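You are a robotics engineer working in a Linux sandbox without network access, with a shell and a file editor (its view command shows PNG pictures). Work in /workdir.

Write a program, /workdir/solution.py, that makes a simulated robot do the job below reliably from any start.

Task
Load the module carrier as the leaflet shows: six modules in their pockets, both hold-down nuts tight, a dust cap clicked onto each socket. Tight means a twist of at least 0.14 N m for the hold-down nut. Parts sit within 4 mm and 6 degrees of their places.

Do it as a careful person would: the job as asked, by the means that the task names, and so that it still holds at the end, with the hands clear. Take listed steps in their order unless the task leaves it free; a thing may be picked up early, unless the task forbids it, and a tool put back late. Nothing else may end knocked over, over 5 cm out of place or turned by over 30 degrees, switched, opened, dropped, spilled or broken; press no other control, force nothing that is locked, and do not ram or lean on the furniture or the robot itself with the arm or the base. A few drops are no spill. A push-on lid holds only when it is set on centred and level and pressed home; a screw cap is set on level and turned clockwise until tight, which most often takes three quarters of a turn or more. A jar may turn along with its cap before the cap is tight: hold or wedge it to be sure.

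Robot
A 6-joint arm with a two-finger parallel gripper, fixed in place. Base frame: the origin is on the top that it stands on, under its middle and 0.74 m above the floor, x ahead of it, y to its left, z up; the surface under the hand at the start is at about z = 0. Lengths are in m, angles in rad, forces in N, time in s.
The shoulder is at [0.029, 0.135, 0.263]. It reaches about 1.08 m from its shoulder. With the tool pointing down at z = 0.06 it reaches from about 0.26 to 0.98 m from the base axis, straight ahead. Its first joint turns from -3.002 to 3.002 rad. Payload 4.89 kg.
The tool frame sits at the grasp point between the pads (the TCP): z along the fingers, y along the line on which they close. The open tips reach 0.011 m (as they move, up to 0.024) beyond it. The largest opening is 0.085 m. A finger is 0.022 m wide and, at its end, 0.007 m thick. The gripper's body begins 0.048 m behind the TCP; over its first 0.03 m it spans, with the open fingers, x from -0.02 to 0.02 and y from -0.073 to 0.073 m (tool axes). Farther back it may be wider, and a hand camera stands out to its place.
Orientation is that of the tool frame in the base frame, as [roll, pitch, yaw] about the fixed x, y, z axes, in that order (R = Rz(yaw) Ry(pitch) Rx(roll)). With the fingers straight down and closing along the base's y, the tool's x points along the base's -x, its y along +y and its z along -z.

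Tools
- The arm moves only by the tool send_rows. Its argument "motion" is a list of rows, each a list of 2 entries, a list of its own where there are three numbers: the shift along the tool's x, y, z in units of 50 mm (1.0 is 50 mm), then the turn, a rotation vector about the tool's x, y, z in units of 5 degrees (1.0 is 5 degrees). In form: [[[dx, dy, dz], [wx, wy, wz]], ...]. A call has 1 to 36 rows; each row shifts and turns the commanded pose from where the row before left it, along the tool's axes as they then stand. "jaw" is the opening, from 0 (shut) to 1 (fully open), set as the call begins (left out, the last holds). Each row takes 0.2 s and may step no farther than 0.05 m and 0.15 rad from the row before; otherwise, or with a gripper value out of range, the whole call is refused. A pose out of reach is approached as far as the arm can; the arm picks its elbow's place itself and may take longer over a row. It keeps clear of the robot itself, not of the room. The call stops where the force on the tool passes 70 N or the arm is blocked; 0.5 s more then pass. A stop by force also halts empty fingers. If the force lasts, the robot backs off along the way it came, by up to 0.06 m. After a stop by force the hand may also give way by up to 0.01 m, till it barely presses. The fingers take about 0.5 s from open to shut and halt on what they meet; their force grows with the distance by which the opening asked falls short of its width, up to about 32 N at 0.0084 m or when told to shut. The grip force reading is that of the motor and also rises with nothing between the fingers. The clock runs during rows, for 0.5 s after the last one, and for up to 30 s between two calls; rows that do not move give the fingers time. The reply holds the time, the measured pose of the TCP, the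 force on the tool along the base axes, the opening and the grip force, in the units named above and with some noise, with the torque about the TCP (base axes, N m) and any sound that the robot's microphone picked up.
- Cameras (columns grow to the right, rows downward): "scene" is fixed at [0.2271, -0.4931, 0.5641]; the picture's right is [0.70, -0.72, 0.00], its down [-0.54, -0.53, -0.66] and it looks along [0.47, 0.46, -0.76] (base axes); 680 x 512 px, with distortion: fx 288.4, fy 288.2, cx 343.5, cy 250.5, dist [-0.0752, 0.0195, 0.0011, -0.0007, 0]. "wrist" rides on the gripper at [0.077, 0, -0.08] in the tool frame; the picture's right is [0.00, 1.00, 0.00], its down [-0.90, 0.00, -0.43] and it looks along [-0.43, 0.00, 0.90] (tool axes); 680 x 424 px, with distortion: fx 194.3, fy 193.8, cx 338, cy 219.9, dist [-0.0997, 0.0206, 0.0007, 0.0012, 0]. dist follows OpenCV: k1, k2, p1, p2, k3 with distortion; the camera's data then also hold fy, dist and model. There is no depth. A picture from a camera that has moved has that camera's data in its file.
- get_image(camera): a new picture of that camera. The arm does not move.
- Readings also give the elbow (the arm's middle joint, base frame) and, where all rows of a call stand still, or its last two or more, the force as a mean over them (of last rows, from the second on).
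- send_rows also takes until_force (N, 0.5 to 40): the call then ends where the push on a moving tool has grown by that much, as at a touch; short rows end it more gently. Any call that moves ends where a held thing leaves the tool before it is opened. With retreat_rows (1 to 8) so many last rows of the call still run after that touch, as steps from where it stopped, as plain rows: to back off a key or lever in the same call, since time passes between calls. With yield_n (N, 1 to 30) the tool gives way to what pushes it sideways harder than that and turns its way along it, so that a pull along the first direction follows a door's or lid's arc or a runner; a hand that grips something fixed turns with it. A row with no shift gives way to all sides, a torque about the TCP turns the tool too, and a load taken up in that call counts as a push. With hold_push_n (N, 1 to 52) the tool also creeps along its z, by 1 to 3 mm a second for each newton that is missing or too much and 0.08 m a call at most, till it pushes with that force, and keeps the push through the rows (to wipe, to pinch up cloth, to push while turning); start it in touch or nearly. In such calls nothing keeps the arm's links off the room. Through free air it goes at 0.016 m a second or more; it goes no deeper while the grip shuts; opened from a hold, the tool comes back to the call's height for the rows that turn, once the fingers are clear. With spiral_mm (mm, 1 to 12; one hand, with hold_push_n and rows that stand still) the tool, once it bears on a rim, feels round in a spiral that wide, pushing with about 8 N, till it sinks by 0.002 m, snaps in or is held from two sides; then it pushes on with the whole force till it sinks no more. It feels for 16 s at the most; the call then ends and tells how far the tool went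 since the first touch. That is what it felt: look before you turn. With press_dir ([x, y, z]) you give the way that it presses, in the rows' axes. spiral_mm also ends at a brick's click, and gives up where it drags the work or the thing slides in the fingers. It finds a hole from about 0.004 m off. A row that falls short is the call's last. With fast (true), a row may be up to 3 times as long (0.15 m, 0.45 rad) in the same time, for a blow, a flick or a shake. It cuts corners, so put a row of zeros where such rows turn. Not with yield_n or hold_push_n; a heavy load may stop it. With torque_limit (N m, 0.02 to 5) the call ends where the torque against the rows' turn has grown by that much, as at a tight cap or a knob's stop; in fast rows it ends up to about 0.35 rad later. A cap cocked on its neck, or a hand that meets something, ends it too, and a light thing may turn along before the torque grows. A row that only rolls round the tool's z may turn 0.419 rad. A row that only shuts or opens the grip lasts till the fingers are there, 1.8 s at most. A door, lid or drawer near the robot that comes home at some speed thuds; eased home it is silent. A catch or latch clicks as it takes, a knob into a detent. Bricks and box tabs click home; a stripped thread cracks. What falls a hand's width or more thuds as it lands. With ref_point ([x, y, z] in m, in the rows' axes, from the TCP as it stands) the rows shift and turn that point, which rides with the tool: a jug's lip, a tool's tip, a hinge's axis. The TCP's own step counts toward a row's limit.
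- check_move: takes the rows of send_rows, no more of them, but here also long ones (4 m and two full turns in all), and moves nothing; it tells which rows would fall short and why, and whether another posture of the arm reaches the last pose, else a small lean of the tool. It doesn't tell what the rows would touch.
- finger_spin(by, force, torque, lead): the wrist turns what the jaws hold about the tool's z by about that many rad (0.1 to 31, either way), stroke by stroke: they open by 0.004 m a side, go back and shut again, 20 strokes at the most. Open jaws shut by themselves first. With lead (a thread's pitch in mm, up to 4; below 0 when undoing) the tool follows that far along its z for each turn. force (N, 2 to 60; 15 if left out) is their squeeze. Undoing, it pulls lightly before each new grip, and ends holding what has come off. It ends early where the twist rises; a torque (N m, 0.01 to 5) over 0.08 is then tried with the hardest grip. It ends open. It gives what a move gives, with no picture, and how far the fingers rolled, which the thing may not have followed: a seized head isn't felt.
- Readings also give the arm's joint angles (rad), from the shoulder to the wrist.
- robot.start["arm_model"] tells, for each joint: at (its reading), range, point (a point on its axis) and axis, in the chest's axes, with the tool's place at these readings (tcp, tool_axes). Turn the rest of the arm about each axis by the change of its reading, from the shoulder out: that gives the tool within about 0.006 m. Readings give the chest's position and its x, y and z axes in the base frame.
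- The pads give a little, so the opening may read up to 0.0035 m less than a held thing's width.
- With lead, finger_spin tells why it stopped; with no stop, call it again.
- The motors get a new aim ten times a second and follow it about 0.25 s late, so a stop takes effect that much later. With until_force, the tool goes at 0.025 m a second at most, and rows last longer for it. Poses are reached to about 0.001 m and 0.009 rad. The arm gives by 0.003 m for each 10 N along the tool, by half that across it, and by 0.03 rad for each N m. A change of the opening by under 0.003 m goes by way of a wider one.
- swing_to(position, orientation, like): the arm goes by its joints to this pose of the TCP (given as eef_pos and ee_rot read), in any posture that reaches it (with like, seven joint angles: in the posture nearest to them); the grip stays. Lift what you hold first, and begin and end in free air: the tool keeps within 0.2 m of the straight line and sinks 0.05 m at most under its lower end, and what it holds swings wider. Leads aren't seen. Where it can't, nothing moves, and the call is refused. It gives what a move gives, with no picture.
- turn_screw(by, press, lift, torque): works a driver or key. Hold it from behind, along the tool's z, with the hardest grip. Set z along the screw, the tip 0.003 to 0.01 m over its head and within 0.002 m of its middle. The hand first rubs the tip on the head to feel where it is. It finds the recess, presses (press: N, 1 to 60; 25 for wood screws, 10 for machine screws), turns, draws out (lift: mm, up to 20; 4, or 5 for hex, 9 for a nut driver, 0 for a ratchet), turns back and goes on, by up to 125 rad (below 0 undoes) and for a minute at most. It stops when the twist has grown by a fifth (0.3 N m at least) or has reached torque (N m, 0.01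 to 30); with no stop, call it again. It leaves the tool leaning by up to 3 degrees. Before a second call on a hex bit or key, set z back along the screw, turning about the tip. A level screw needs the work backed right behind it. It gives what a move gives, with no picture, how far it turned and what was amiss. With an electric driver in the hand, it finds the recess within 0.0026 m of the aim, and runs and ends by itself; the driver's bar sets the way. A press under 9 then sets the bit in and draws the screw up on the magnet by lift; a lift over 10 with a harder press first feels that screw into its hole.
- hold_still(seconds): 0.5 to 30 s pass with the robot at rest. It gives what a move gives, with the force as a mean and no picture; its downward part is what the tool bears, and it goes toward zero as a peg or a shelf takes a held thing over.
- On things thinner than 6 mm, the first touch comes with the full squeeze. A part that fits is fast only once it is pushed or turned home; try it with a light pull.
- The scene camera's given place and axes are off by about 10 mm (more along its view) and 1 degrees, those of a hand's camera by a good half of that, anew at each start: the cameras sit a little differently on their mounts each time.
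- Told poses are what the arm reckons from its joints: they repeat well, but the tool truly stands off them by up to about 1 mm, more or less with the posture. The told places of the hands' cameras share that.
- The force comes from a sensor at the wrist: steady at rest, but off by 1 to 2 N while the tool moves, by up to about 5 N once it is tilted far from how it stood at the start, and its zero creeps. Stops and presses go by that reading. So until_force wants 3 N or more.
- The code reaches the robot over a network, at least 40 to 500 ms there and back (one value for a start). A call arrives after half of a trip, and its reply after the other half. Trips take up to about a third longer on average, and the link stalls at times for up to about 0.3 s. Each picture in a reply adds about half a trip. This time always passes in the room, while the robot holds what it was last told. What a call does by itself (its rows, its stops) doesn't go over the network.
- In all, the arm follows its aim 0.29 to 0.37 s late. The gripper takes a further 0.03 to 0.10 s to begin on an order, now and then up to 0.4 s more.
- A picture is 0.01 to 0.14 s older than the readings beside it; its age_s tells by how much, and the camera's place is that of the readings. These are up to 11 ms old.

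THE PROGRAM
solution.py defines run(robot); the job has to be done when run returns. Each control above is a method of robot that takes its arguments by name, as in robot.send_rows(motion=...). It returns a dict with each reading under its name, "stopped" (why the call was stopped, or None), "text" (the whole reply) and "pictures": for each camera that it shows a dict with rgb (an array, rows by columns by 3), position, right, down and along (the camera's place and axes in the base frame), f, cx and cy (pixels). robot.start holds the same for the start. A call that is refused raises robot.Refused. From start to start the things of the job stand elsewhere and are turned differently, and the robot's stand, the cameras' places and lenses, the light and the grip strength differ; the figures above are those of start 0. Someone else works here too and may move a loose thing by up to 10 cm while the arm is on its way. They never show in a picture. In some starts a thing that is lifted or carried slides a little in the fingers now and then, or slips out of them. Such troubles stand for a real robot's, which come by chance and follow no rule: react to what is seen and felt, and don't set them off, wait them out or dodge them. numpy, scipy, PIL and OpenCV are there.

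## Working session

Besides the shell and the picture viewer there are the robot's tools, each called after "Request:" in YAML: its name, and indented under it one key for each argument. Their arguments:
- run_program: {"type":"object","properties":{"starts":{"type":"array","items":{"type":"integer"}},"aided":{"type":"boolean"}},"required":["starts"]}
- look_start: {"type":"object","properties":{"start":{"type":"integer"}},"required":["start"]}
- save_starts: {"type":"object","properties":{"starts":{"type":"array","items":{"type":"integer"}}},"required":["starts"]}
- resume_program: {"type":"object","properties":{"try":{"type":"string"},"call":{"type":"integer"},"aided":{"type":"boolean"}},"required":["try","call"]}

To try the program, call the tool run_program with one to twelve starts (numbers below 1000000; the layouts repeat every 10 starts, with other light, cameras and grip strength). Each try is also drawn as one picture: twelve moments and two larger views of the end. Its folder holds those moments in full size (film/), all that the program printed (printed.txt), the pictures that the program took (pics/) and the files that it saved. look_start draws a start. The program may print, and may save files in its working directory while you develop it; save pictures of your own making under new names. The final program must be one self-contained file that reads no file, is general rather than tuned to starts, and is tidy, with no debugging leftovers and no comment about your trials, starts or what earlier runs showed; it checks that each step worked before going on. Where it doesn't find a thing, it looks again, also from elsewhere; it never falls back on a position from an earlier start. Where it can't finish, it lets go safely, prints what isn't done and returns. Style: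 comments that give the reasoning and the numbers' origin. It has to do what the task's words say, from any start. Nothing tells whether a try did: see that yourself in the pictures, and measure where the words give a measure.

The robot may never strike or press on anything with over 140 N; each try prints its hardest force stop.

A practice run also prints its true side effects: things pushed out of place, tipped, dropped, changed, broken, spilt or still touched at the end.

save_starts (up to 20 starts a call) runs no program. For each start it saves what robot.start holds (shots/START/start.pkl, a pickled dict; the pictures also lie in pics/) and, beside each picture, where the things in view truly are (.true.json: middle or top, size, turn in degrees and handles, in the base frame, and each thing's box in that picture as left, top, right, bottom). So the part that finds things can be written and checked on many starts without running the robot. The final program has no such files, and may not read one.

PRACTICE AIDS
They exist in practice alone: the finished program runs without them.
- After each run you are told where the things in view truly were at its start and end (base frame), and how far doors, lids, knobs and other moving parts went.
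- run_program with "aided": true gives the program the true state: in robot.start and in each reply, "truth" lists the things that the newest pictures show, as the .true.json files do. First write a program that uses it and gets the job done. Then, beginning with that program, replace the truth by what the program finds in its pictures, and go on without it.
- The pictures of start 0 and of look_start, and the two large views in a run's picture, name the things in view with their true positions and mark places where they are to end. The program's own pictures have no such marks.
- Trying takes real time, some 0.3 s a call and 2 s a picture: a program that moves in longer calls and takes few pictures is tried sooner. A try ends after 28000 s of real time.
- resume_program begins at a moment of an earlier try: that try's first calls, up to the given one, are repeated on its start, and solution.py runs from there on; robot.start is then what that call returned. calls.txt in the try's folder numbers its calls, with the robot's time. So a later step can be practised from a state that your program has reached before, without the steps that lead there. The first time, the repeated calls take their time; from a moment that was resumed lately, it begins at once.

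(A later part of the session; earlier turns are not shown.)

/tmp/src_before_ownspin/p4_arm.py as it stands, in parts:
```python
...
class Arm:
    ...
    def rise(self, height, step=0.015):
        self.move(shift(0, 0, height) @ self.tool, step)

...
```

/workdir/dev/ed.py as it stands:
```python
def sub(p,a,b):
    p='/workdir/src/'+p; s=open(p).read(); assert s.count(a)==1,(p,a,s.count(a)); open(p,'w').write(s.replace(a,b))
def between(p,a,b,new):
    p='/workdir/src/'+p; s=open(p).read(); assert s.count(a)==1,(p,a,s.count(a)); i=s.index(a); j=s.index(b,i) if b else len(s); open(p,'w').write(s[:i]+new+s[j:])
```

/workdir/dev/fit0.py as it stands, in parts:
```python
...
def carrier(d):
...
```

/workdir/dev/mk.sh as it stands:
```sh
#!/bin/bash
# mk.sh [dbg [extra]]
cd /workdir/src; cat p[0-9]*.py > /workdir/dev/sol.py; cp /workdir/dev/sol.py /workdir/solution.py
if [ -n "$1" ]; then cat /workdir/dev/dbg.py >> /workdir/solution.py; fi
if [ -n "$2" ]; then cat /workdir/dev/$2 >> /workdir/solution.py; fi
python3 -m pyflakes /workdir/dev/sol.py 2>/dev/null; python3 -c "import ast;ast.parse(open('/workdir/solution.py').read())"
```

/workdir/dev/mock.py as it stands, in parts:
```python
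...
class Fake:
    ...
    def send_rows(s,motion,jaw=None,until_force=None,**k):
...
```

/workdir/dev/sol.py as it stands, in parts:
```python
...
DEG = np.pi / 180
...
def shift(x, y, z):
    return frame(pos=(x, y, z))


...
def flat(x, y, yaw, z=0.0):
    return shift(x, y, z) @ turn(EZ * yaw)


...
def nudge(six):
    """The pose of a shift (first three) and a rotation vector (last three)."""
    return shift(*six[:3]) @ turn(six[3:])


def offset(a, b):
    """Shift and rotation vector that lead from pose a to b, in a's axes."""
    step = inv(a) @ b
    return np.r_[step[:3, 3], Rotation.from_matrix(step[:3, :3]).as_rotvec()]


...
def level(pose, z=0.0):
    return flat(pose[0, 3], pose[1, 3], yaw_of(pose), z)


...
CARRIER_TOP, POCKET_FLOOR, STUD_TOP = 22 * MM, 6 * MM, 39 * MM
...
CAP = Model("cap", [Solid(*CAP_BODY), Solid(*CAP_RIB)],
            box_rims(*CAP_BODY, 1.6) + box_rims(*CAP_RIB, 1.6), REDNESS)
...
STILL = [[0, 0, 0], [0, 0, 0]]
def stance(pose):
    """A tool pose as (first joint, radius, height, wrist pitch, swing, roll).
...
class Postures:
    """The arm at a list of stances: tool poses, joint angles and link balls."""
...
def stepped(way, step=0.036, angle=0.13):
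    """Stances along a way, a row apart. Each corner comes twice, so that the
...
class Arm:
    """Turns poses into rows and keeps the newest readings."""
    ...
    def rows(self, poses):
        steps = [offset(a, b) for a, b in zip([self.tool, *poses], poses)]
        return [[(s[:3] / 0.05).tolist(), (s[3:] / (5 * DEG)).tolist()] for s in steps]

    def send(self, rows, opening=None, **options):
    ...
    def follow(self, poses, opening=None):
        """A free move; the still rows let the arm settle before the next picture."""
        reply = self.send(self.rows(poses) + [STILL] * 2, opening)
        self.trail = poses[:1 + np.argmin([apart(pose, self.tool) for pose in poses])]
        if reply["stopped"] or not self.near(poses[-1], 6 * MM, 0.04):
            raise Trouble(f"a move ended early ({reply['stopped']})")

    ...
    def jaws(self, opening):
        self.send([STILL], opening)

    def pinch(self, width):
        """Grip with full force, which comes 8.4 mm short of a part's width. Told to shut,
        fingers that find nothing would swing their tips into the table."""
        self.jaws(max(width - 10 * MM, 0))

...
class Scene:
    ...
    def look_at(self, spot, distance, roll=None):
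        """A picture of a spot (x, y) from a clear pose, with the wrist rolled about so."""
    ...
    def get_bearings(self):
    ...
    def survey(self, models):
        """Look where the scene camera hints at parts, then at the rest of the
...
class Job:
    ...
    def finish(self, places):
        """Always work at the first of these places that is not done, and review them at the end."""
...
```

```bash
cd /workdir; for s in 76 71; do grep -E "stroke|seated nut|!!|miss" runs/026_start$s/log.txt | cut -c1-200; echo; done
```

```text
159  338 p51 seated nut 1 True [-0.   0.1  0.7 -0.   0.   0. ] 0.95  
166  359 p52     stroke 35 [0.7125, 0.25, 0.0602] [3.5, 1.4, -0.1] 0.03 j 2.136 0.0252 None 
171  378 p52     stroke 35 [0.7123, 0.2493, 0.0595] [4.4, 2.4, -0.3] 0.04 j 2.14 0.0268 None 
176  397 p52     stroke 35 [0.7123, 0.2496, 0.0595] [3.9, 1.5, 0.0] 0.03 j 2.136 0.0264 None 
181  417 p52     stroke 35 [0.7122, 0.2492, 0.0595] [2.1, -2.5, -0.4] 0.04 j 2.142 0.026 None 
186  436 p52     stroke 35 [0.7121, 0.2494, 0.0596] [-1.9, 0.6, 6.6] 0.02 j 2.136 0.0268 None 
191  456 p52     stroke 35 [0.7121, 0.2494, 0.0563] [4.6, 2.3, 0.0] 0.02 j 2.136 0.0248 None 
196  476 p52     stroke 35 [0.7122, 0.2495, 0.0564] [0.5, 0.9, -0.4] 0.02 j 2.136 0.0268 None 
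201  494 p52     stroke 35 [0.7126, 0.2503, 0.0558] [3.0, 4.0, -0.5] 0.05 j 2.143 0.0252 None 
206  511 p52     stroke 35 [0.712, 0.2496, 0.0563] [0.1, 1.0, -0.8] -0.14 j 0.405 0.0264 stopped in row 22: the torque grew by th 
210  520 p52     stroke 35 [0.712, 0.2495, 0.0543] [-0.4, 0.4, -0.3] -0.23 j -2.117 0.0252 stopped in row 3: the torque grew by the 
213  523 p53 seated nut 1 True [-0.   0.  -6.3 -0.  -0.   0. ] 0.99  
231  553 p58 seated nut 2 True [-0.1  0.   1.9 -0.  -0.  -0. ] 0.95  
238  577 p59     stroke 35 [0.6365, 0.1789, 0.0596] [-2.9, -1.8, 0.0] 0.05 j 2.047 0.0268 None 
243  596 p59     stroke 35 [0.6365, 0.179, 0.0599] [-0.5, 0.7, 0.0] 0.01 j 2.044 0.0252 None 
248  615 p59     stroke 35 [0.6364, 0.179, 0.0596] [0.3, 0.3, -2.6] 0.0 j 2.039 0.0268 None 
253  635 p59     stroke 35 [0.6362, 0.179, 0.0596] [-3.0, -1.6, -0.5] 0.05 j 2.046 0.026 None 
258  654 p59     stroke 35 [0.6361, 0.1793, 0.0596] [-3.3, -1.6, -0.4] 0.04 j 2.042 0.026 None 
263  673 p59     stroke 35 [0.6362, 0.1796, 0.0594] [-3.1, -0.3, 7.4] 0.02 j 2.046 0.0268 None 
268  693 p59     stroke 35 [0.6362, 0.1794, 0.0563] [-3.1, -1.9, -0.1] 0.03 j 2.044 0.0248 None 
273  712 p59     stroke 35 [0.6358, 0.1794, 0.0563] [-2.6, -1.5, -0.2] 0.03 j 2.042 0.0268 None 
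278  728 p59     stroke 35 [0.6351, 0.1795, 0.0569] [-0.6, 0.4, -0.2] -0.22 j 0.332 0.0248 stopped in row 22: the torque grew by th 
282  737 p59     stroke 35 [0.6356, 0.1793, 0.0569] [-0.1, -0.1, 0.3] -0.17 j -2.316 0.0264 stopped in row 2: the torque grew by the 
285  740 p60 seated nut 2 True [-0.   0.  -7.4 -0.  -0.  -0. ] 0.95  
287  742 p61 seated nut 1 True [-0.   0.   0.1 -0.   0.   0. ] 0.97  
287  742 p61 seated nut 2 True [ 0.   0.  -0.2 -0.  -0.   0. ] 1.00  
394  917 p92 seated nut 1 True [-0. -0.  0.  0.  0. -0.] 1.00  
394  917 p92 seated nut 2 True [ 0.1 -0.1  0.7  0.   0.  -0. ] 1.00  

151  346 p48 seated nut 1 True [-0.   0.1  0.6 -0.  -0.  -0. ] 0.99  
158  373 p49     stroke 35 [0.5001, -0.013, 0.0606] [0.9, -0.8, -2.2] 0.01 j 2.117 0.0267 None 
163  396 p49     stroke 35 [0.5003, -0.0132, 0.0612] [0.4, -0.7, 0.5] -0.01 j 2.114 0.0251 None 
168  417 p49     stroke 35 [0.5, -0.013, 0.0579] [2.3, 2.1, 0.4] 0.03 j 2.115 0.0267 None 
173  438 p49     stroke 35 [0.5002, -0.013, 0.0577] [2.6, 2.3, -1.8] -0.02 j 2.126 0.0259 None 
178  460 p49     stroke 35 [0.4996, -0.0133, 0.0614] [-2.1, 0.4, 9.3] 0.03 j 2.117 0.0259 None 
183  481 p49     stroke 35 [0.4994, -0.013, 0.0547] [1.1, -0.2, -9.4] 0.03 j 2.124 0.0267 None 
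188  502 p49     stroke 35 [0.4991, -0.0132, 0.061] [-1.9, 1.2, 9.0] 0.03 j 2.117 0.0248 None 
193  523 p49     stroke 35 [0.4991, -0.0131, 0.0547] [0.1, -0.7, 0.6] -0.01 j 2.117 0.0267 None 
198  540 p49     stroke 35 [0.4986, -0.0125, 0.0545] [-1.0, 0.1, 0.3] -0.23 j 0.309 0.0251 stopped in row 21: the torque grew by th 
202  550 p49     stroke 35 [0.4992, -0.0135, 0.054] [-0.1, -0.1, 0.2] -0.19 j -2.002 0.0248 stopped in row 3: the torque grew by the 
205  554 p50 seated nut 1 True [ 0. -0. -6.  0.  0. -0.] 1.00  
221  587 p55 seated nut 2 True [-0.   0.1  0.4 -0.  -0.   0. ] 1.00  
228  611 p56     stroke 35 [0.5718, -0.0858, 0.0589] [0.4, -0.8, 0.5] -0.02 j 2.021 0.0267 None 
233  634 p56     stroke 35 [0.572, -0.0856, 0.0593] [0.9, -0.3, 0.3] -0.03 j 2.025 0.0251 None 
238  656 p56     stroke 35 [0.5716, -0.0855, 0.0594] [0.0, -0.3, 0.3] -0.01 j 2.028 0.0267 None 
243  678 p56     stroke 35 [0.5715, -0.0855, 0.0591] [1.0, -1.0, -2.8] -0.02 j 2.025 0.0259 None 
248  699 p56     stroke 35 [0.5717, -0.0855, 0.0559] [0.2, -0.1, 0.0] 0.01 j 2.028 0.0265 None 
253  719 p56     stroke 35 [0.5715, -0.0853, 0.0589] [-4.1, 1.6, 6.5] 0.03 j 2.026 0.0267 None 
258  740 p56     stroke 35 [0.5715, -0.0857, 0.0522] [0.4, -1.4, -11.3] 0.02 j 2.03 0.0251 None 
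263  762 p56     stroke 35 [0.5717, -0.0858, 0.059] [-2.9, 0.7, 8.2] 0.03 j 2.026 0.0267 None 
268  780 p56     stroke 35 [0.5716, -0.0858, 0.053] [0.1, -1.3, -0.1] -0.21 j 0.271 0.0251 stopped in row 22: the torque grew by th 
272  791 p56     stroke 35 [0.5713, -0.0856, 0.0553] [0.2, -0.1, 0.0] -0.24 j -2.047 0.0251 stopped in row 4: the torque grew by the 
275  795 p57 seated nut 2 True [ 0.   0.  -5.8  0.   0.  -0. ] 0.99  
277  798 p58 seated nut 1 True [ 0.   0.  -0.5  0.   0.  -0. ] 0.97  
277  798 p58 seated nut 2 True [ 0.1 -0.   0.9  0.   0.   0. ] 0.93  
337  918 p75    miss [-30.5 253.6   0.5   0.   -0.  -81.5] goal (0.5427 -0.2100 0.0882 y45.2 t179.9) [-0.67, 0.51, 0.09, -0.0, 1.57, 1.68] rows 12 clock: 918.3 | eef_pos: [0.7013, -0.4102, 0.0877] | e
337  918 p75 !! travel a move ended early (stopped in row 1: the held thing left the tool; the commanded pose is now the measured one)
343  929 p77 seated nut 1 True [-0.1  0.1  0.9  0.  -0.   0. ] 0.97  
343  929 p77 seated nut 2 True [ 0.   0.1 -0.  -0.  -0.  -0. ] 1.00  
397 1040 p93 seated nut 1 True [ 0.   0.  -0.5 -0.   0.   0. ] 1.00  
397 1040 p93 seated nut 2 True [ 0.1  0.  -0.  -0.  -0.   0. ] 0.97  
```

```bash
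cd /workdir && sed -n 150,186p runs/026_start71/calls.txt | tr '\n' ';'; cat > solution.py <<'EOF'
import numpy as np
def run(robot):
    r = robot.start
    S = [[0,0,0],[0,0,0]]
    def show(tag, r): print(tag, r['eef_pos'], r['ee_rot'], r['joint angles'][-1], r['ft_force'], r['opening'], r['stopped'])
    show('start', r)
    show('up', robot.send_rows(motion=[[[0,0,-.4],[0,0,0]]]*3+[S]*2, jaw=.5))
    for dz in (0.04, 0.07, 0.09, 0.12, 0.16, -0.16, -0.12, -0.09, -0.07):
        show('roll dz %.2f' % dz, robot.send_rows(motion=[[[0,0,dz/50],[0,0,1.4*(1 if r['joint angles'][-1] < 0 else -1)]]]*30+[S]*2))
        r = robot.send_rows(motion=[S]*3); show('   still', r)
    for dz in (0.04, 0.07, 0.12):
        show('noroll dz %.2f' % dz, robot.send_rows(motion=[[[0,0,dz/50],[0,0,0]]]*30+[S]*2))
EOF
```

```text
150 345.5 s send_rows;151 345.9 s get_image;152 352.0 s send_rows;153 352.4 s get_image;154 354.5 s send_rows;155 357.7 s send_rows;156 362.7 s send_rows;157 364.2 s send_rows;158 373.1 s send_rows;159 375.4 s send_rows;160 383.6 s send_rows;161 384.8 s send_rows;162 386.9 s send_rows;163 395.7 s send_rows;164 398.1 s send_rows;165 406.2 s send_rows;166 407.5 s send_rows;167 408.9 s send_rows;168 417.0 s send_rows;169 418.3 s send_rows;170 426.6 s send_rows;171 427.8 s send_rows;172 429.2 s send_rows;173 438.1 s send_rows;174 440.8 s send_rows;175 449.0 s send_rows;176 450.2 s send_rows;177 451.6 s send_rows;178 459.6 s send_rows;179 461.5 s send_rows;180 469.7 s send_rows;181 470.9 s send_rows;182 472.6 s send_rows;183 480.6 s send_rows;184 482.4 s send_rows;185 490.6 s send_rows;186 491.9 s send_rows;
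```

Request:
resume_program:
  try: "026_start71"
  call: 174

```text
start 71: the program ran to its end; ended at 546 s after 22 calls; force stops 0; side effects: none; picture: runs/027_start71/film.png
truly, at the start (base frame, m): module carrier middle [0.537, -0.05, 0.02], turned -45.0 degrees; tested control module middle [0.246, -0.02, 0.015], turned -52.0 degrees; tested control module middle [0.178, 0.233, 0.015], turned -81.0 degrees; tested control module middle [0.303, 0.139, 0.015], turned 96.0 degrees; tested control module middle [0.427, 0.272, 0.015], turned 88.0 degrees; tested control module middle [0.697, -0.255, 0.015], turned -141.0 degrees; tested control module middle [0.877, -0.215, 0.015], turned -166.0 degrees; dust cap middle [0.784, -0.155, 0.011], turned -116.0 degrees; dust cap middle [0.594, -0.314, 0.011], turned 54.0 degrees; dust cap middle [0.759, -0.431, 0.011], turned -117.0 degrees; dust cap middle [0.884, -0.373, 0.011], turned -116.0 degrees; dust cap middle [0.433, -0.246, 0.011], turned -59.0 degrees; dust cap middle [0.702, -0.41, 0.011], turned -143.0 degrees; hold-down nut middle [0.695, -0.512, 0.011], turned 120.0 degrees; hold-down nut middle [0.611, -0.473, 0.011], turned 14.0 degrees
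truly, at the end (base frame, m): module carrier middle [0.537, -0.05, 0.02], turned -45.0 degrees; tested control module middle [0.492, -0.094, 0.021], turned 135.0 degrees; tested control module middle [0.565, -0.168, 0.021], turned 135.0 degrees; tested control module middle [0.419, -0.022, 0.021], turned 135.0 degrees; tested control module middle [0.508, 0.068, 0.021], turned -45.0 degrees; tested control module middle [0.582, -0.004, 0.021], turned -45.0 degrees; tested control module middle [0.654, -0.077, 0.021], turned -45.0 degrees; dust cap middle [0.784, -0.155, 0.011], turned -116.0 degrees; dust cap middle [0.594, -0.314, 0.011], turned 54.0 degrees; dust cap middle [0.759, -0.431, 0.011], turned -117.0 degrees; dust cap middle [0.884, -0.373, 0.011], turned -116.0 degrees; dust cap middle [0.433, -0.246, 0.011], turned -59.0 degrees; dust cap middle [0.702, -0.41, 0.011], turned -143.0 degrees; hold-down nut middle [0.695, -0.512, 0.011], turned 120.0 degrees; hold-down nut middle [0.5, -0.013, 0.037], turned -37.0 degrees; leaflet middle [0.754, 0.134, 0.133], turned -45.0 degrees
start [0.5002, -0.0129, 0.0568] [-3.141, 0.004, 0.679] 2.126 [0.2, -0.1, 0.5] 0.0392 None
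up [0.4995, -0.0136, 0.1183] [-3.134, 0.005, 0.679] 2.122 [-0.1, -0.5, 0.1] 0.0421 None
roll dz 0.04 [0.4998, -0.0135, 0.1182] [3.136, -0.004, -1.937] -1.541 [0.2, -0.3, 0.5] 0.0421 None
   still [0.4998, -0.0135, 0.1183] [3.136, -0.004, -1.937] -1.541 [0.3, 0.0, 0.9] 0.0421 None
roll dz 0.07 [0.5001, -0.0132, 0.1157] [-3.134, 0.0, 0.681] 2.119 [0.6, -0.3, 0.5] 0.0421 None
   still [0.5001, -0.0132, 0.1157] [-3.134, 0.002, 0.681] 2.119 [0.4, 0.0, 0.8] 0.0421 None
roll dz 0.09 [0.5003, -0.0131, 0.1128] [3.14, -0.002, -1.944] -1.536 [0.4, -0.1, 0.8] 0.0421 None
   still [0.5003, -0.0131, 0.1128] [3.14, -0.002, -1.944] -1.534 [0.4, -0.5, 0.6] 0.0421 None
roll dz 0.12 [0.4996, -0.0129, 0.1092] [-3.138, -0.002, 0.679] 2.121 [0.1, -0.5, 1.0] 0.0421 None
   still [0.4996, -0.0129, 0.1092] [-3.138, -0.002, 0.681] 2.121 [0.3, -0.5, 0.7] 0.0421 None
roll dz 0.16 [0.5001, -0.0129, 0.1035] [3.138, -0.003, -1.945] -1.534 [0.4, -0.3, 0.8] 0.0421 None
   still [0.5001, -0.0129, 0.1035] [3.138, -0.003, -1.945] -1.534 [-0.1, 0.0, 0.6] 0.0421 None
roll dz -0.16 [0.4998, -0.0133, 0.1096] [-3.137, 0.0, 0.681] 2.119 [0.5, 0.1, 0.2] 0.0421 None
   still [0.4997, -0.0133, 0.1096] [-3.137, 0.0, 0.681] 2.119 [0.3, -0.2, 0.2] 0.0421 None
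roll dz -0.12 [0.4999, -0.0133, 0.1125] [3.138, -0.002, -1.941] -1.539 [0.0, -0.3, 0.5] 0.0421 None
   still [0.4999, -0.0133, 0.1125] [3.138, -0.002, -1.941] -1.539 [0.1, -0.1, 0.0] 0.0421 None
roll dz -0.09 [0.4999, -0.013, 0.1154] [-3.133, 0.002, 0.679] 2.121 [0.3, 0.4, 0.0] 0.0421 None
   still [0.4999, -0.013, 0.1154] [-3.133, 0.002, 0.681] 2.121 [0.4, 0.1, 0.5] 0.0421 None
roll dz -0.07 [0.5001, -0.0136, 0.1187] [3.135, 0.0, -1.941] -1.541 [0.2, 0.1, 0.5] 0.0421 None
   still [0.5001, -0.0136, 0.1187] [3.135, 0.0, -1.941] -1.539 [0.0, 0.0, 0.1] 0.0421 None
noroll dz 0.04 [0.5001, -0.0136, 0.1187] [3.135, 0.0, -1.941] -1.539 [0.2, -0.1, 0.5] 0.0421 None
noroll dz 0.07 [0.5, -0.0135, 0.1157] [3.135, 0.0, -1.941] -1.539 [0.0, -0.2, 0.7] 0.0421 None
noroll dz 0.12 [0.4999, -0.0133, 0.1123] [3.135, 0.0, -1.941] -1.539 [0.4, -0.3, 0.7] 0.0421 None
```

```bash
cd /workdir && cp dev/sol.py solution.py && cat >> solution.py <<'EOF'

def run(robot):
    arm = Arm(robot)
    rd = arm.read
    def read(r):
        print(r['eef_pos'], r['ee_rot'], r['joint angles'][-1], r['ft_force'], r['opening'], r['stopped']); return rd(r)
    arm.read = read
    base = stance(arm.tool); base[3] = 0; base[4] = np.pi / 2
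    def sweep(roll, z): return Postures(stepped([stance(arm.tool), np.r_[base[:2], z, base[3:5], roll]])[1:]).tools
    for z in (0.0575, 0.0568, 0.0561):
        p = sweep(-2.28, z); print('back', np.round(arm.rows(p)[1][0], 5) * 50)
        arm.follow(p); arm.pinch(.027)
        p = sweep(2.12, z - .0007); print('stroke', np.round(arm.rows(p)[1][0], 5) * 50)
        arm.send(arm.rows(p), torque_limit=.2); arm.jaws(.039)
    print('quantum')
    for a in (0.0004, 0.0007, 0.0012, 0.0016, 0.0027):
        arm.send([[[0, 0, 0], [0, 0, -a / (5 * DEG)]]] * 34 + [STILL] * 2)
EOF
```

```text
(no output)
```

Request:
resume_program:
  try: "026_start71"
  call: 174

```text
start 71: the program ran to its end; ended at 549 s after 20 calls; force stops 0; side effects: none; picture: runs/028_start71/film.png
truly, at the start (base frame, m): module carrier middle [0.537, -0.05, 0.02], turned -45.0 degrees; tested control module middle [0.246, -0.02, 0.015], turned -52.0 degrees; tested control module middle [0.178, 0.233, 0.015], turned -81.0 degrees; tested control module middle [0.303, 0.139, 0.015], turned 96.0 degrees; tested control module middle [0.427, 0.272, 0.015], turned 88.0 degrees; tested control module middle [0.697, -0.255, 0.015], turned -141.0 degrees; tested control module middle [0.877, -0.215, 0.015], turned -166.0 degrees; dust cap middle [0.784, -0.155, 0.011], turned -116.0 degrees; dust cap middle [0.594, -0.314, 0.011], turned 54.0 degrees; dust cap middle [0.759, -0.431, 0.011], turned -117.0 degrees; dust cap middle [0.884, -0.373, 0.011], turned -116.0 degrees; dust cap middle [0.433, -0.246, 0.011], turned -59.0 degrees; dust cap middle [0.702, -0.41, 0.011], turned -143.0 degrees; hold-down nut middle [0.695, -0.512, 0.011], turned 120.0 degrees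; hold-down nut middle [0.611, -0.473, 0.011], turned 14.0 degrees
truly, at the end (base frame, m): module carrier middle [0.537, -0.05, 0.02], turned -45.0 degrees; tested control module middle [0.492, -0.094, 0.021], turned 136.0 degrees; tested control module middle [0.565, -0.168, 0.021], turned 135.0 degrees; tested control module middle [0.419, -0.022, 0.021], turned 135.0 degrees; tested control module middle [0.508, 0.068, 0.021], turned -45.0 degrees; tested control module middle [0.582, -0.004, 0.021], turned -45.0 degrees; tested control module middle [0.654, -0.077, 0.021], turned -45.0 degrees; dust cap middle [0.784, -0.155, 0.011], turned -116.0 degrees; dust cap middle [0.594, -0.314, 0.011], turned 54.0 degrees; dust cap middle [0.759, -0.431, 0.011], turned -117.0 degrees; dust cap middle [0.884, -0.373, 0.011], turned -116.0 degrees; dust cap middle [0.433, -0.246, 0.011], turned -59.0 degrees; dust cap middle [0.702, -0.41, 0.011], turned -143.0 degrees; hold-down nut middle [0.695, -0.512, 0.011], turned 120.0 degrees; hold-down nut middle [0.5, -0.013, 0.035], turned -73.0 degrees; leaflet middle [0.754, 0.134, 0.133], turned -45.0 degrees
back [ 0.02   -0.009  -0.0205]
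[0.4998, -0.013, 0.0582] [-3.14, 0.004, -1.201] -2.281 [0.0, -0.1, 0.3] 0.0392 None
[0.4998, -0.013, 0.0582] [-3.14, 0.004, -1.201] -2.281 [0.3, -0.1, 0.3] 0.0392 None
[0.4998, -0.013, 0.0583] [-3.14, 0.004, -1.201] -2.281 [0.1, 0.1, 0.7] 0.0259 None
stroke [-0.018 -0.024  0.044]
[0.4998, -0.0132, 0.0575] [3.14, -0.002, 0.686] 2.115 [1.0, -0.6, 0.4] 0.0259 None
[0.5, -0.0132, 0.0585] [3.14, -0.002, 0.686] 2.115 [0.3, 0.0, 0.5] 0.0392 None
back [ 0.0305 -0.0105  0.05  ]
[0.4999, -0.0129, 0.0551] [3.14, 0.002, -1.204] -2.276 [0.4, -0.2, 0.7] 0.0392 None
[0.4999, -0.0129, 0.0552] [3.14, 0.002, -1.204] -2.276 [0.6, -0.5, 1.0] 0.0392 None
[0.4998, -0.013, 0.0552] [3.14, 0.002, -1.204] -2.276 [-0.7, -0.8, 0.7] 0.0267 None
stroke [-0.0185 -0.024  -0.0265]
[0.5, -0.0131, 0.0545] [3.14, 0.002, 0.688] 2.117 [0.4, -0.2, 1.0] 0.0267 None
[0.4998, -0.013, 0.0552] [3.14, 0.002, 0.688] 2.117 [0.4, -0.3, 0.3] 0.0389 None
back [ 0.03   -0.0025 -0.0265]
[0.4996, -0.0132, 0.0547] [-3.142, 0.003, -1.201] -2.283 [0.0, 0.0, 0.3] 0.0389 None
[0.4996, -0.0132, 0.0547] [-3.142, 0.003, -1.201] -2.283 [0.1, -0.7, 0.5] 0.0389 None
[0.4999, -0.013, 0.0549] [-3.142, 0.003, -1.201] -2.281 [0.3, -0.3, 0.5] 0.0248 None
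stroke [-0.019  -0.021  -0.0145]
[0.5, -0.013, 0.0543] [3.141, 0.003, 0.684] 2.119 [0.4, -0.1, 0.1] 0.0248 None
[0.5, -0.013, 0.0552] [3.141, 0.003, 0.684] 2.119 [0.1, 0.0, 0.3] 0.0392 None
quantum
[0.5, -0.013, 0.0552] [-3.142, 0.004, 0.693] 2.11 [0.4, -0.3, 0.4] 0.0392 None
[0.5001, -0.013, 0.0551] [-3.141, 0.004, 0.719] 2.084 [0.2, -0.5, 0.1] 0.0392 None
[0.5001, -0.013, 0.055] [-3.141, 0.004, 0.763] 2.04 [0.3, -0.9, 0.0] 0.0392 None
[0.5004, -0.0129, 0.0549] [-3.142, 0.003, 0.815] 1.988 [-0.1, -0.5, 0.3] 0.0392 None
[0.5004, -0.0129, 0.0546] [-3.142, 0.004, 0.904] 1.901 [0.3, -0.4, 0.4] 0.0392 None
```

```bash
cd /workdir && cat > solution.py <<'EOF'
import numpy as np
def run(robot):
    S = [[0,0,0],[0,0,0]]
    def show(tag, r): print(tag, r['eef_pos'], r['ee_rot'], r['stopped'])
    show('up', robot.send_rows(motion=[[[0,0,-.4],[0,0,0]]]*3+[S]*2, jaw=.5))
    for dx in (0.06, 0.1, 0.14, 0.24, 1.04, -1.04, -1.06):
        show('dx %.2f' % dx, robot.send_rows(motion=[[[dx/50,0,0],[0,0,0]]]*30+[S]*2))
EOF
```

```text
(no output)
```

Request:
resume_program:
  try: "026_start71"
  call: 174

```text
start 71: the program ran to its end; ended at 495 s after 8 calls; force stops 0; side effects: none; picture: runs/029_start71/film.png
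truly, at the start (base frame, m): module carrier middle [0.537, -0.05, 0.02], turned -45.0 degrees; tested control module middle [0.246, -0.02, 0.015], turned -52.0 degrees; tested control module middle [0.178, 0.233, 0.015], turned -81.0 degrees; tested control module middle [0.303, 0.139, 0.015], turned 96.0 degrees; tested control module middle [0.427, 0.272, 0.015], turned 88.0 degrees; tested control module middle [0.697, -0.255, 0.015], turned -141.0 degrees; tested control module middle [0.877, -0.215, 0.015], turned -166.0 degrees; dust cap middle [0.784, -0.155, 0.011], turned -116.0 degrees; dust cap middle [0.594, -0.314, 0.011], turned 54.0 degrees; dust cap middle [0.759, -0.431, 0.011], turned -117.0 degrees; dust cap middle [0.884, -0.373, 0.011], turned -116.0 degrees; dust cap middle [0.433, -0.246, 0.011], turned -59.0 degrees; dust cap middle [0.702, -0.41, 0.011], turned -143.0 degrees; hold-down nut middle [0.695, -0.512, 0.011], turned 120.0 degrees; hold-down nut middle [0.611, -0.473, 0.011], turned 14.0 degrees
truly, at the end (base frame, m): module carrier middle [0.537, -0.05, 0.02], turned -45.0 degrees; tested control module middle [0.492, -0.094, 0.021], turned 135.0 degrees; tested control module middle [0.565, -0.168, 0.021], turned 135.0 degrees; tested control module middle [0.419, -0.022, 0.021], turned 135.0 degrees; tested control module middle [0.508, 0.068, 0.021], turned -45.0 degrees; tested control module middle [0.582, -0.004, 0.021], turned -45.0 degrees; tested control module middle [0.654, -0.077, 0.021], turned -45.0 degrees; dust cap middle [0.784, -0.155, 0.011], turned -116.0 degrees; dust cap middle [0.594, -0.314, 0.011], turned 54.0 degrees; dust cap middle [0.759, -0.431, 0.011], turned -117.0 degrees; dust cap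 middle [0.884, -0.373, 0.011], turned -116.0 degrees; dust cap middle [0.433, -0.246, 0.011], turned -59.0 degrees; dust cap middle [0.702, -0.41, 0.011], turned -143.0 degrees; hold-down nut middle [0.695, -0.512, 0.011], turned 120.0 degrees; hold-down nut middle [0.5, -0.013, 0.037], turned -37.0 degrees; leaflet middle [0.754, 0.134, 0.133], turned -45.0 degrees
up [0.4995, -0.0136, 0.1183] [-3.134, 0.005, 0.679] None
dx 0.06 [0.5019, -0.0114, 0.1181] [-3.134, 0.005, 0.679] None
dx 0.10 [0.5044, -0.0095, 0.1185] [-3.134, 0.005, 0.679] None
dx 0.14 [0.5067, -0.0078, 0.1184] [-3.134, 0.005, 0.679] None
dx 0.24 [0.5115, -0.0034, 0.1181] [-3.134, 0.005, 0.679] None
dx 1.04 [0.5349, 0.0148, 0.1182] [-3.134, 0.005, 0.679] None
dx -1.04 [0.5123, -0.0041, 0.1184] [-3.137, 0.005, 0.679] None
dx -1.06 [0.4864, -0.0244, 0.1185] [-3.134, 0.005, 0.679] None
```

```bash
cd /workdir && cat > /tmp/e.py <<'EOF'
import sys; sys.path.insert(0,'/workdir/dev')
from ed import *
between('p4_arm.py', '    def rows(self, poses):', '    def send(', '''    def rows(self, poses):
        """The robot rounds each row's shift to 0.1 mm, so the next row has to make up for that."""
        rows, here = [], self.tool
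        for pose in poses:
            step = offset(here, pose)
            step[:3] = step[:3].round(4)
            here = here @ nudge(step)
            rows.append([(step[:3] / 0.05).tolist(), (step[3:] / (5 * DEG)).tolist()])
        return rows

''')
EOF
python3 /tmp/e.py; grep -E "calibrate|stand_leaflet" runs/020_start66/log.txt
cat > dev/pop.py <<'EOF'


def do(self):
    arm, scene = self.arm, self.scene
    arm.jaws(.045); arm.rise(.08)
    def fc(): scene.carrier = flat(.673, .2143, -136.5 * DEG); return [None, None]
    def cal():
        scene.mount_error = np.array(MOUNTERR) * 1e-3
        return [scene.look_at(scene.carrier[:2, 3], .16)]
    scene.find_carrier = fc; scene.calibrate = cal
    scene.find_leaflet = lambda v: flat(*LEAF) @ shift(0, -.0965, 0)
    scene.get_bearings()
    for p in scene.places[:8]: p.filled = p.done = True
    for p in scene.places[6:8]: p.seat = level(p.seat, CARRIER_TOP + .001)
    scene.places[7].done = False
    scene.loose = [p for p in scene.loose if p.model is CAP]
    scene.survey([CAP])
    for count in (8, 14): self.finish(scene.places[:count])
Job.do = do
EOF
```

```text
  7   12 p4 stand_leaflet (0.8674 0.0423 0.0000 y-135.0 t0.0) 
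 15   32 p8 calibrate [-1.5 -4.5 -3.3 -2.1 -1.8  5.3] (0.6745 0.2139 0.0000 y-136.9 t0.0)  
 15   32 p8 stand_leaflet (0.8674 0.0423 0.0000 y-135.0 t0.0) 
```

```bash
cd /workdir && sed -i 's/MOUNTERR/[-1.5, -4.5, -3.3, -2.1, -1.8, 5.3]/; s/\*LEAF/.8674, .0423, -135 * DEG/' dev/pop.py && dev/mk.sh dbg pop.py
```

```text
(no output)
```

Request:
resume_program:
  try: "020_start66"
  call: 201

```text
start 66: the program ran to its end; ended at 3179 s after 868 calls; force stops 1, the hardest at 70 N; side effects: none; picture: runs/030_start66/film.png
truly, at the start (base frame, m): module carrier middle [0.675, 0.214, 0.02], turned -137.0 degrees; tested control module middle [0.574, 0.502, 0.015], turned -33.0 degrees; tested control module middle [0.834, 0.677, 0.015], turned -75.0 degrees; tested control module middle [0.889, 0.378, 0.015], turned -160.0 degrees; tested control module middle [0.975, 0.524, 0.015], turned 149.0 degrees; tested control module middle [0.53, 0.014, 0.015], turned -131.0 degrees; tested control module middle [0.442, -0.185, 0.015], turned 44.0 degrees; dust cap middle [0.455, 0.352, 0.011], turned -60.0 degrees; dust cap middle [0.387, 0.183, 0.011], turned 65.0 degrees; dust cap middle [0.334, 0.275, 0.011], turned -74.0 degrees; dust cap middle [0.288, 0.123, 0.011], turned -144.0 degrees; dust cap middle [0.443, 0.082, 0.011], turned 120.0 degrees; dust cap middle [0.325, 0.072, 0.011], turned 82.0 degrees; hold-down nut middle [0.406, 0.035, 0.011], turned 41.0 degrees; hold-down nut middle [0.276, -0.078, 0.011], turned -28.0 degrees; leaflet middle [0.862, 0.042, 0.133], turned -135.0 degrees
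truly, at the end (base frame, m): module carrier middle [0.678, 0.213, 0.02], turned -133.0 degrees; tested control module middle [0.797, 0.245, 0.021], turned -132.0 degrees; tested control module middle [0.702, 0.331, 0.021], turned 48.0 degrees; tested control module middle [0.561, 0.18, 0.021], turned 47.0 degrees; tested control module middle [0.632, 0.255, 0.021], turned 48.0 degrees; tested control module middle [0.727, 0.169, 0.021], turned -133.0 degrees; tested control module middle [0.655, 0.091, 0.021], turned -133.0 degrees; dust cap middle [0.84, 0.227, 0.039], turned -132.0 degrees; dust cap middle [0.698, 0.073, 0.039], turned 47.0 degrees; dust cap middle [0.518, 0.198, 0.039], turned 48.0 degrees; dust cap middle [0.659, 0.349, 0.039], turned -132.0 degrees; dust cap middle [0.77, 0.151, 0.039], turned 47.0 degrees; dust cap middle [0.589, 0.273, 0.039], turned -132.0 degrees; hold-down nut middle [0.713, 0.251, 0.034], turned 164.0 degrees; hold-down nut middle [0.643, 0.175, 0.034], turned -30.0 degrees; leaflet middle [0.862, 0.042, 0.133], turned -135.0 degrees
module 3: module 3 does not show in its place
module 3: nut 2 did not turn: stopped in row 15: the force on the tool passed its limit at 70 N (the readings are from after the stop); the commanded pose is now the measured one
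cap 4: module 4 does not show in its pocket
cap 4: module 4 does not show in its pocket
module 4: module 4 does not show in its place
cap 4: a move ended early (stopped in row 12: the held thing left the tool; the commanded pose is now the measured one)
The carrier is loaded.
```

```bash
cd /workdir; grep -vE "track_carrier|check_hold|notice" runs/030_start66/log.txt | cut -c1-190 | awk '/stroke/{n++; if ($0 ~ /stopped/ || n%3==0) print; next} {print}' | head -130
```

```text
  2  693 p0 stand_leaflet (0.8674 0.0423 0.0000 y-135.0 t0.0) 
  4  695 p1 stand_leaflet (0.8687 0.0388 0.0000 y-138.0 t0.0) 
  7  705 p3 survey c(0.333 0.274) c(0.387 0.182) c(0.444 0.079) c(0.325 0.072) c(0.288 0.122) c(0.454 0.351) [3.3s]
  8  705 p4 seated nut 2 False [0. 0. 0. 0. 0. 0.] 0.00  
 11  717 p5 seated nut 2 True [ 0.   0.   0.2 -0.  -0.   0. ] 0.97  
 18  738 p6     stroke 35 [0.6385, 0.1823, 0.0551] [0.6, 1.2, 0.1] -0.14 j 0.668 0.0264 stopped in row 25: the torque grew by th 
 22  747 p6     stroke 35 [0.6383, 0.1826, 0.055] [-0.4, 2.2, 0.6] -0.24 j -2.292 0.0269 stopped in row 2: the torque grew by the 
 25  751 p7 seated nut 2 True [-0.   0.1 -0.2 -0.   0.   0. ] 0.96  
 25  751 p7 tighten  
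 25  751 p7 step ======== nut 2 fastened False 
 27  753 p8 seated module 1 True [-0.9  0.1 -0.4 -0.1  0.  -0.7] 0.94  
 27  753 p8 seated module 2 True [-0.3  2.4 -0.1 -0.1 -0.  -0.2] 0.97  
 27  753 p8 seated module 3 False [0.6 0.9 0.3 0.  0.  1.8] 0.33  
 27  753 p8 seated module 4 True [-1.4  0.7 -0.5 -0.   0.   0.5] 0.76  
 27  753 p8 seated module 5 True [ 0.3  1.5 -1.1 -0.1 -0.   0.5] 0.78  
 27  753 p8 seated module 6 True [ 1.2 -0.7 -0.1  0.  -0.  -0.4] 0.72  
 27  753 p8 seated nut 1 True [ 0.  0.  0. -0.  0.  0.] 0.96  
 27  753 p8 seated nut 2 True [ 0.  0.  0. -0. -0.  0.] 1.00  
 27  753 p8 review  
 28  753 p9 seated module 3 False [-0.8  0.5  0.2 -0.  -0.   0.2] 0.30  
 30  758 p10 seated module 3 False [ 0.7  0.5 -0.2  0.  -0.   1.9] 0.22  
 30  758 p10 !! step module 3 does not show in its place
 34  762 p11 find_dropped  [5.4s]
 34  762 p11 recover  [5.4s]
 37  770 p13 seated nut 1 True [-0.   0.1 -0.1 -0.   0.   0. ] 1.00  
 44  791 p14     stroke 35 [0.7142, 0.2523, 0.0564] [-1.1, 3.3, 1.1] -0.05 j -2.243 0.0269 None 
 59  849 p14     stroke 35 [0.7138, 0.2523, 0.0593] [2.3, 4.3, 2.2] -0.04 j -2.243 0.0264 None 
 74  909 p14     stroke 35 [0.7134, 0.2526, 0.0605] [-5.3, 4.1, 2.8] -0.06 j -2.238 0.0253 None 
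 89  967 p14     stroke 35 [0.7138, 0.252, 0.061] [-6.8, 6.2, 1.2] 0.0 j -2.244 0.0269 None 
104 1025 p14     stroke 35 [0.714, 0.2515, 0.0619] [2.5, 1.7, 1.2] 0.0 j -2.244 0.0269 None 
111 1037 p14    stop stopped in row 8: the force on the tool changed by as much a  [-0.5, 0.8, 1.7]
113 1040 p14 set_down  
113 1040 p14 set_aside  
115 1042 p15 find_dropped  [3.0s]
115 1042 p15 take_off  [3.7s]
118 1048 p17 seated nut 2 True [ 0.   0.  -0.2 -0.   0.   0. ] 0.97  
135 1110 p18     stroke 35 [0.6379, 0.1826, 0.0576] [-2.3, 2.8, 0.8] -0.05 j -2.339 0.0264 None 
140 1125 p18     stroke 35 [0.6405, 0.1833, 0.0543] [-1.3, -0.6, -13.9] 0.01 j 0.459 0.0248 stopped in row 15: the force on the tool 
141 1127 p18 !! take_off nut 2 did not turn: stopped in row 15: the force on the tool passed its limit at 70 N (the readings are from after the stop); the commanded pose is now the measured 
146 1133 p19 recover  [3.5s]
149 1138 p21 seated nut 2 True [ 0.1 -0.   2.8  0.   0.  -0. ] 1.00  
161 1180 p22     stroke 35 [0.6436, 0.1828, 0.0591] [-2.3, 3.4, 0.9] -0.04 j -2.323 0.0269 None 
176 1238 p22     stroke 35 [0.6436, 0.1825, 0.0613] [-1.5, 3.7, 1.8] 0.02 j -2.335 0.0264 None 
191 1295 p22     stroke 35 [0.6441, 0.1816, 0.0613] [-0.4, 0.4, 0.7] 0.01 j -2.33 0.0259 None 
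206 1353 p22     stroke 35 [0.6438, 0.1818, 0.0611] [-0.2, 1.1, 1.2] -0.02 j -2.33 0.0253 None 
223 1403 p22    stop stopped in row 8: the force on the tool changed by as much a  [-0.4, 0.5, 1.7]
225 1406 p22 set_down  
225 1406 p22 set_aside  
227 1408 p23 find_dropped  [3.2s]
227 1408 p23 take_off  [4.5s]
227 1408 p23 plan put module (0.6402 0.0871 0.0204 y-130.3 t15.4) w46 lean0 h90   
229 1418 p24 plan put module (0.6402 0.0870 0.0206 y-130.6 t15.8) w46 lean0 h90   
234 1428 p25 take held-nominal [-0.3  0.9 -0.   1.  -0.3 -0.3] 0.75 op 0.0461 
239 1434 p27    stop stopped in row 6: the force on the tool changed by as much a  [-0.9, 1.0, 1.7]
239 1434 p27 lower short 0.2 xy [-0.3  0.2  0.2  0.1  0.1 -0.1] 
242 1438 p28 seated module 3 True [ 0.6  0.1  0.1 -0.  -0.   0.2] 0.89  
242 1438 p28 step ======== module 3 fastened False [7.3s]
242 1438 p28 plan put nut (0.5763 0.3754 0.0000 y0.0 t0.0) w27 lean0 h-60   
244 1441 p29 plan put nut (0.5766 0.3757 0.0000 y0.0 t0.0) w27 lean0 h-60   
249 1450 p30 take held-nominal [ 0.3 -0.4  0.3 -0.3 -0.  -0. ] 0.89 op 0.0269 
255 1460 p32    stop stopped in row 5: the force on the tool changed by as much a  [-1.2, 1.0, 1.6]
255 1460 p32 lower short 0.2 xy [-0.2 -0.6  0.2  0.1 -0.1 -0.4] 
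258 1463 p33 seated nut 1 True [ 0.   0.   0.4 -0.   0.  -0. ] 0.96  
265 1483 p34     stroke 35 [0.7202, 0.2507, 0.0607] [-1.7, 0.5, 3.8] 0.04 j 2.164 0.0269 None 
280 1542 p34     stroke 35 [0.7198, 0.2505, 0.0578] [1.5, 2.5, 0.9] 0.01 j 2.164 0.0259 None 
295 1600 p34     stroke 35 [0.7195, 0.2509, 0.0557] [-6.4, -1.3, 0.8] 0.02 j 2.159 0.0248 None 
305 1636 p34     stroke 35 [0.7197, 0.2503, 0.0546] [-0.9, 1.2, 1.3] -0.22 j 0.353 0.0253 stopped in row 21: the torque grew by th 
309 1644 p34     stroke 35 [0.7195, 0.2499, 0.0546] [-1.2, 0.5, 1.0] -0.24 j -1.953 0.0253 stopped in row 3: the torque grew by the 
312 1648 p35 seated nut 1 True [-0.   0.  -5.9 -0.   0.  -0. ] 0.96  
312 1648 p35 tighten  
312 1648 p35 step ======== nut 1 fastened False [1.9s]
312 1648 p35 plan put nut (0.5225 0.0749 0.0000 y0.0 t0.0) w27 lean0 h-120   
314 1656 p36 plan put nut (0.5223 0.0751 0.0000 y0.0 t0.0) w27 lean0 h-120   
319 1667 p37 take held-nominal [ 0.4  0.1 -0.5 -0.  -0.   0. ] 0.62 op 0.0253 
325 1674 p39    stop stopped in row 5: the force on the tool changed by as much a  [0.0, 1.1, 1.9]
325 1674 p39 lower short -0.0 xy [ 0.1 -0.1 -0.  -0.2 -0.2 -0.2] 
328 1678 p40 seated nut 2 True [-0.   0.1  1.1 -0.  -0.   0. ] 0.97  
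345 1742 p41     stroke 35 [0.6422, 0.1813, 0.0594] [0.6, 1.4, 0.8] 0.03 j 2.066 0.0264 None 
360 1801 p41     stroke 35 [0.6417, 0.1808, 0.0586] [0.7, 1.3, 4.4] 0.02 j 2.066 0.0253 None 
375 1856 p41     stroke 35 [0.6418, 0.1813, 0.0562] [0.7, 0.1, 1.5] -0.14 j 0.347 0.0264 stopped in row 22: the torque grew by th 
379 1866 p41     stroke 35 [0.6416, 0.1811, 0.0558] [-0.1, 1.3, 1.4] -0.23 j -2.185 0.0253 stopped in row 3: the torque grew by the 
382 1869 p42 seated nut 2 True [ 0.   0.  -6.5 -0.  -0.  -0. ] 0.97  
382 1869 p42 tighten  
382 1869 p42 step ======== nut 2 fastened False [3.1s]
382 1869 p42 plan put cap (0.4547 0.3512 0.0000 y120.3 t0.0) w52 lean0 h-90   
384 1873 p43 plan put cap (0.4549 0.3520 0.0000 y120.0 t0.0) w52 lean0 h-90   
389 1882 p44 take held-nominal [ 0.1 -0.1 -0.2 -0.2  0.2 -0. ] 0.98 op 0.0515 
391 1886 p45 seated module 1 True [-1.9  2.1 -0.7 -0.1 -0.1 -0. ] 0.86  
393 1888 p46 seated module 1 True [-0.1 -0.  -0.1 -0.  -0.   0. ] 0.97  
395 1892 p46    stop stopped in row 4: the force on the tool changed by as much a snap [0.0, 1.1, 2.1]
395 1892 p46 lower short 0.2 xy [ 0.4  0.1  0.2  0.  -0.   0.1] 
396 1893 p46    stop stopped in row 3: the force on the tool changed by as much a  [0.4, 0.5, 2.4]
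399 1896 p47 seated module 1 True [ 0.1 -0.3  0.9 -0.  -0.  -0.2] 0.93  
399 1896 p47 seated cap 1 True [-0.1  0.   0.   0.  -0.   0.9] 0.95  
399 1896 p47 step ======== cap 1 fastened True [1.9s]
399 1896 p47 plan put cap (0.4431 0.0811 0.0000 y119.2 t0.0) w52 lean0 h-90   
401 1900 p48 plan put cap (0.4431 0.0814 0.0000 y119.4 t0.0) w52 lean0 h-90   
406 1910 p49 take held-nominal [-0.  -0.5  0.3 -0.4 -0.1  0.1] 0.97 op 0.0515 
408 1913 p50 seated module 2 True [-1.9  1.9 -0.6 -0.1 -0.1 -0. ] 0.85  
410 1915 p51 seated module 2 True [-0.   0.1 -0.2 -0.  -0.  -0.1] 0.88  
412 1918 p51    stop stopped in row 4: the force on the tool changed by as much a snap [-0.3, 1.1, 1.0]
412 1918 p51 lower short 0.4 xy [ 0.1 -0.   0.4 -0.   0.   0. ] 
413 1920 p51    stop stopped in row 4: the force on the tool changed by as much a  [-0.8, 0.9, 1.4]
416 1923 p52 seated module 2 True [ 0.  -0.1  1.2 -0.  -0.  -0.3] 0.96  
416 1923 p52 seated cap 2 True [-0.2 -0.2  0.   0.  -0.   1.2] 0.92  
416 1923 p52 step ======== cap 2 fastened True [1.8s]
416 1923 p52 plan put cap (0.3866 0.1836 0.0000 y65.8 t0.0) w52 lean0 h-90   
418 1927 p53 plan put cap (0.3871 0.1832 0.0000 y64.9 t0.0) w52 lean0 h-90   
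423 1936 p54 take held-nominal [-0.1  0.4 -0.1 -0.1  0.1  0.1] 0.98 op 0.0515 
425 1939 p55 seated module 3 True [ 0.4  0.3 -0.3 -0.1 -0.   0.4] 0.87  
427 1941 p56 seated module 3 True [-0.   0.1  0.2 -0.   0.  -0.2] 1.00  
429 1944 p56    stop stopped in row 4: the force on the tool changed by as much a snap [0.6, 1.4, 2.3]
429 1944 p56 lower short -0.2 xy [ 0.4 -0.5 -0.2 -0.1  0.  -0.1] 
430 1945 p56    stop stopped in row 3: the force on the tool changed by as much a  [0.0, 0.7, 2.6]
433 1949 p57 seated module 3 True [-0.   0.1  1.3 -0.   0.  -0.1] 0.99  
433 1949 p57 seated cap 3 True [-0.1 -0.4  0.   0.   0.  -0.1] 1.00  
433 1949 p57 step ======== cap 3 fastened True [1.6s]
433 1949 p57 plan put cap (0.3343 0.2752 0.0000 y106.1 t0.0) w52 lean0 h90   
435 1957 p58 plan put cap (0.3335 0.2745 0.0000 y106.8 t0.0) w52 lean0 h90   
440 1966 p59 take held-nominal [ 0.  -0.7  0.3  0.2  0.1 -0.1] 0.98 op 0.0515 
442 1969 p60 seated module 4 False [-0.9 -1.1 -1.2  0.  -0.  -0.2] 0.19  
442 1969 p60 !! put module 4 does not show in its pocket
446 1976 p60    stop stopped in row 8: the force on the tool changed by as much a  [0.4, 0.8, 1.5]
448 1980 p60 set_down  
448 1980 p60 set_aside  
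451 1983 p61 seated module 4 False [-1.4 -0.8 -0.6  0.   0.  -0.4] 0.24  
451 1983 p61 !! recover module 4 does not show in its pocket
455 1988 p62 find_dropped  [3.4s]
455 1988 p62 recover  [3.4s]
457 1994 p63 seated module 1 True [ 0.3 -0.1  0.1 -0.  -0.   0.2] 0.78  
```

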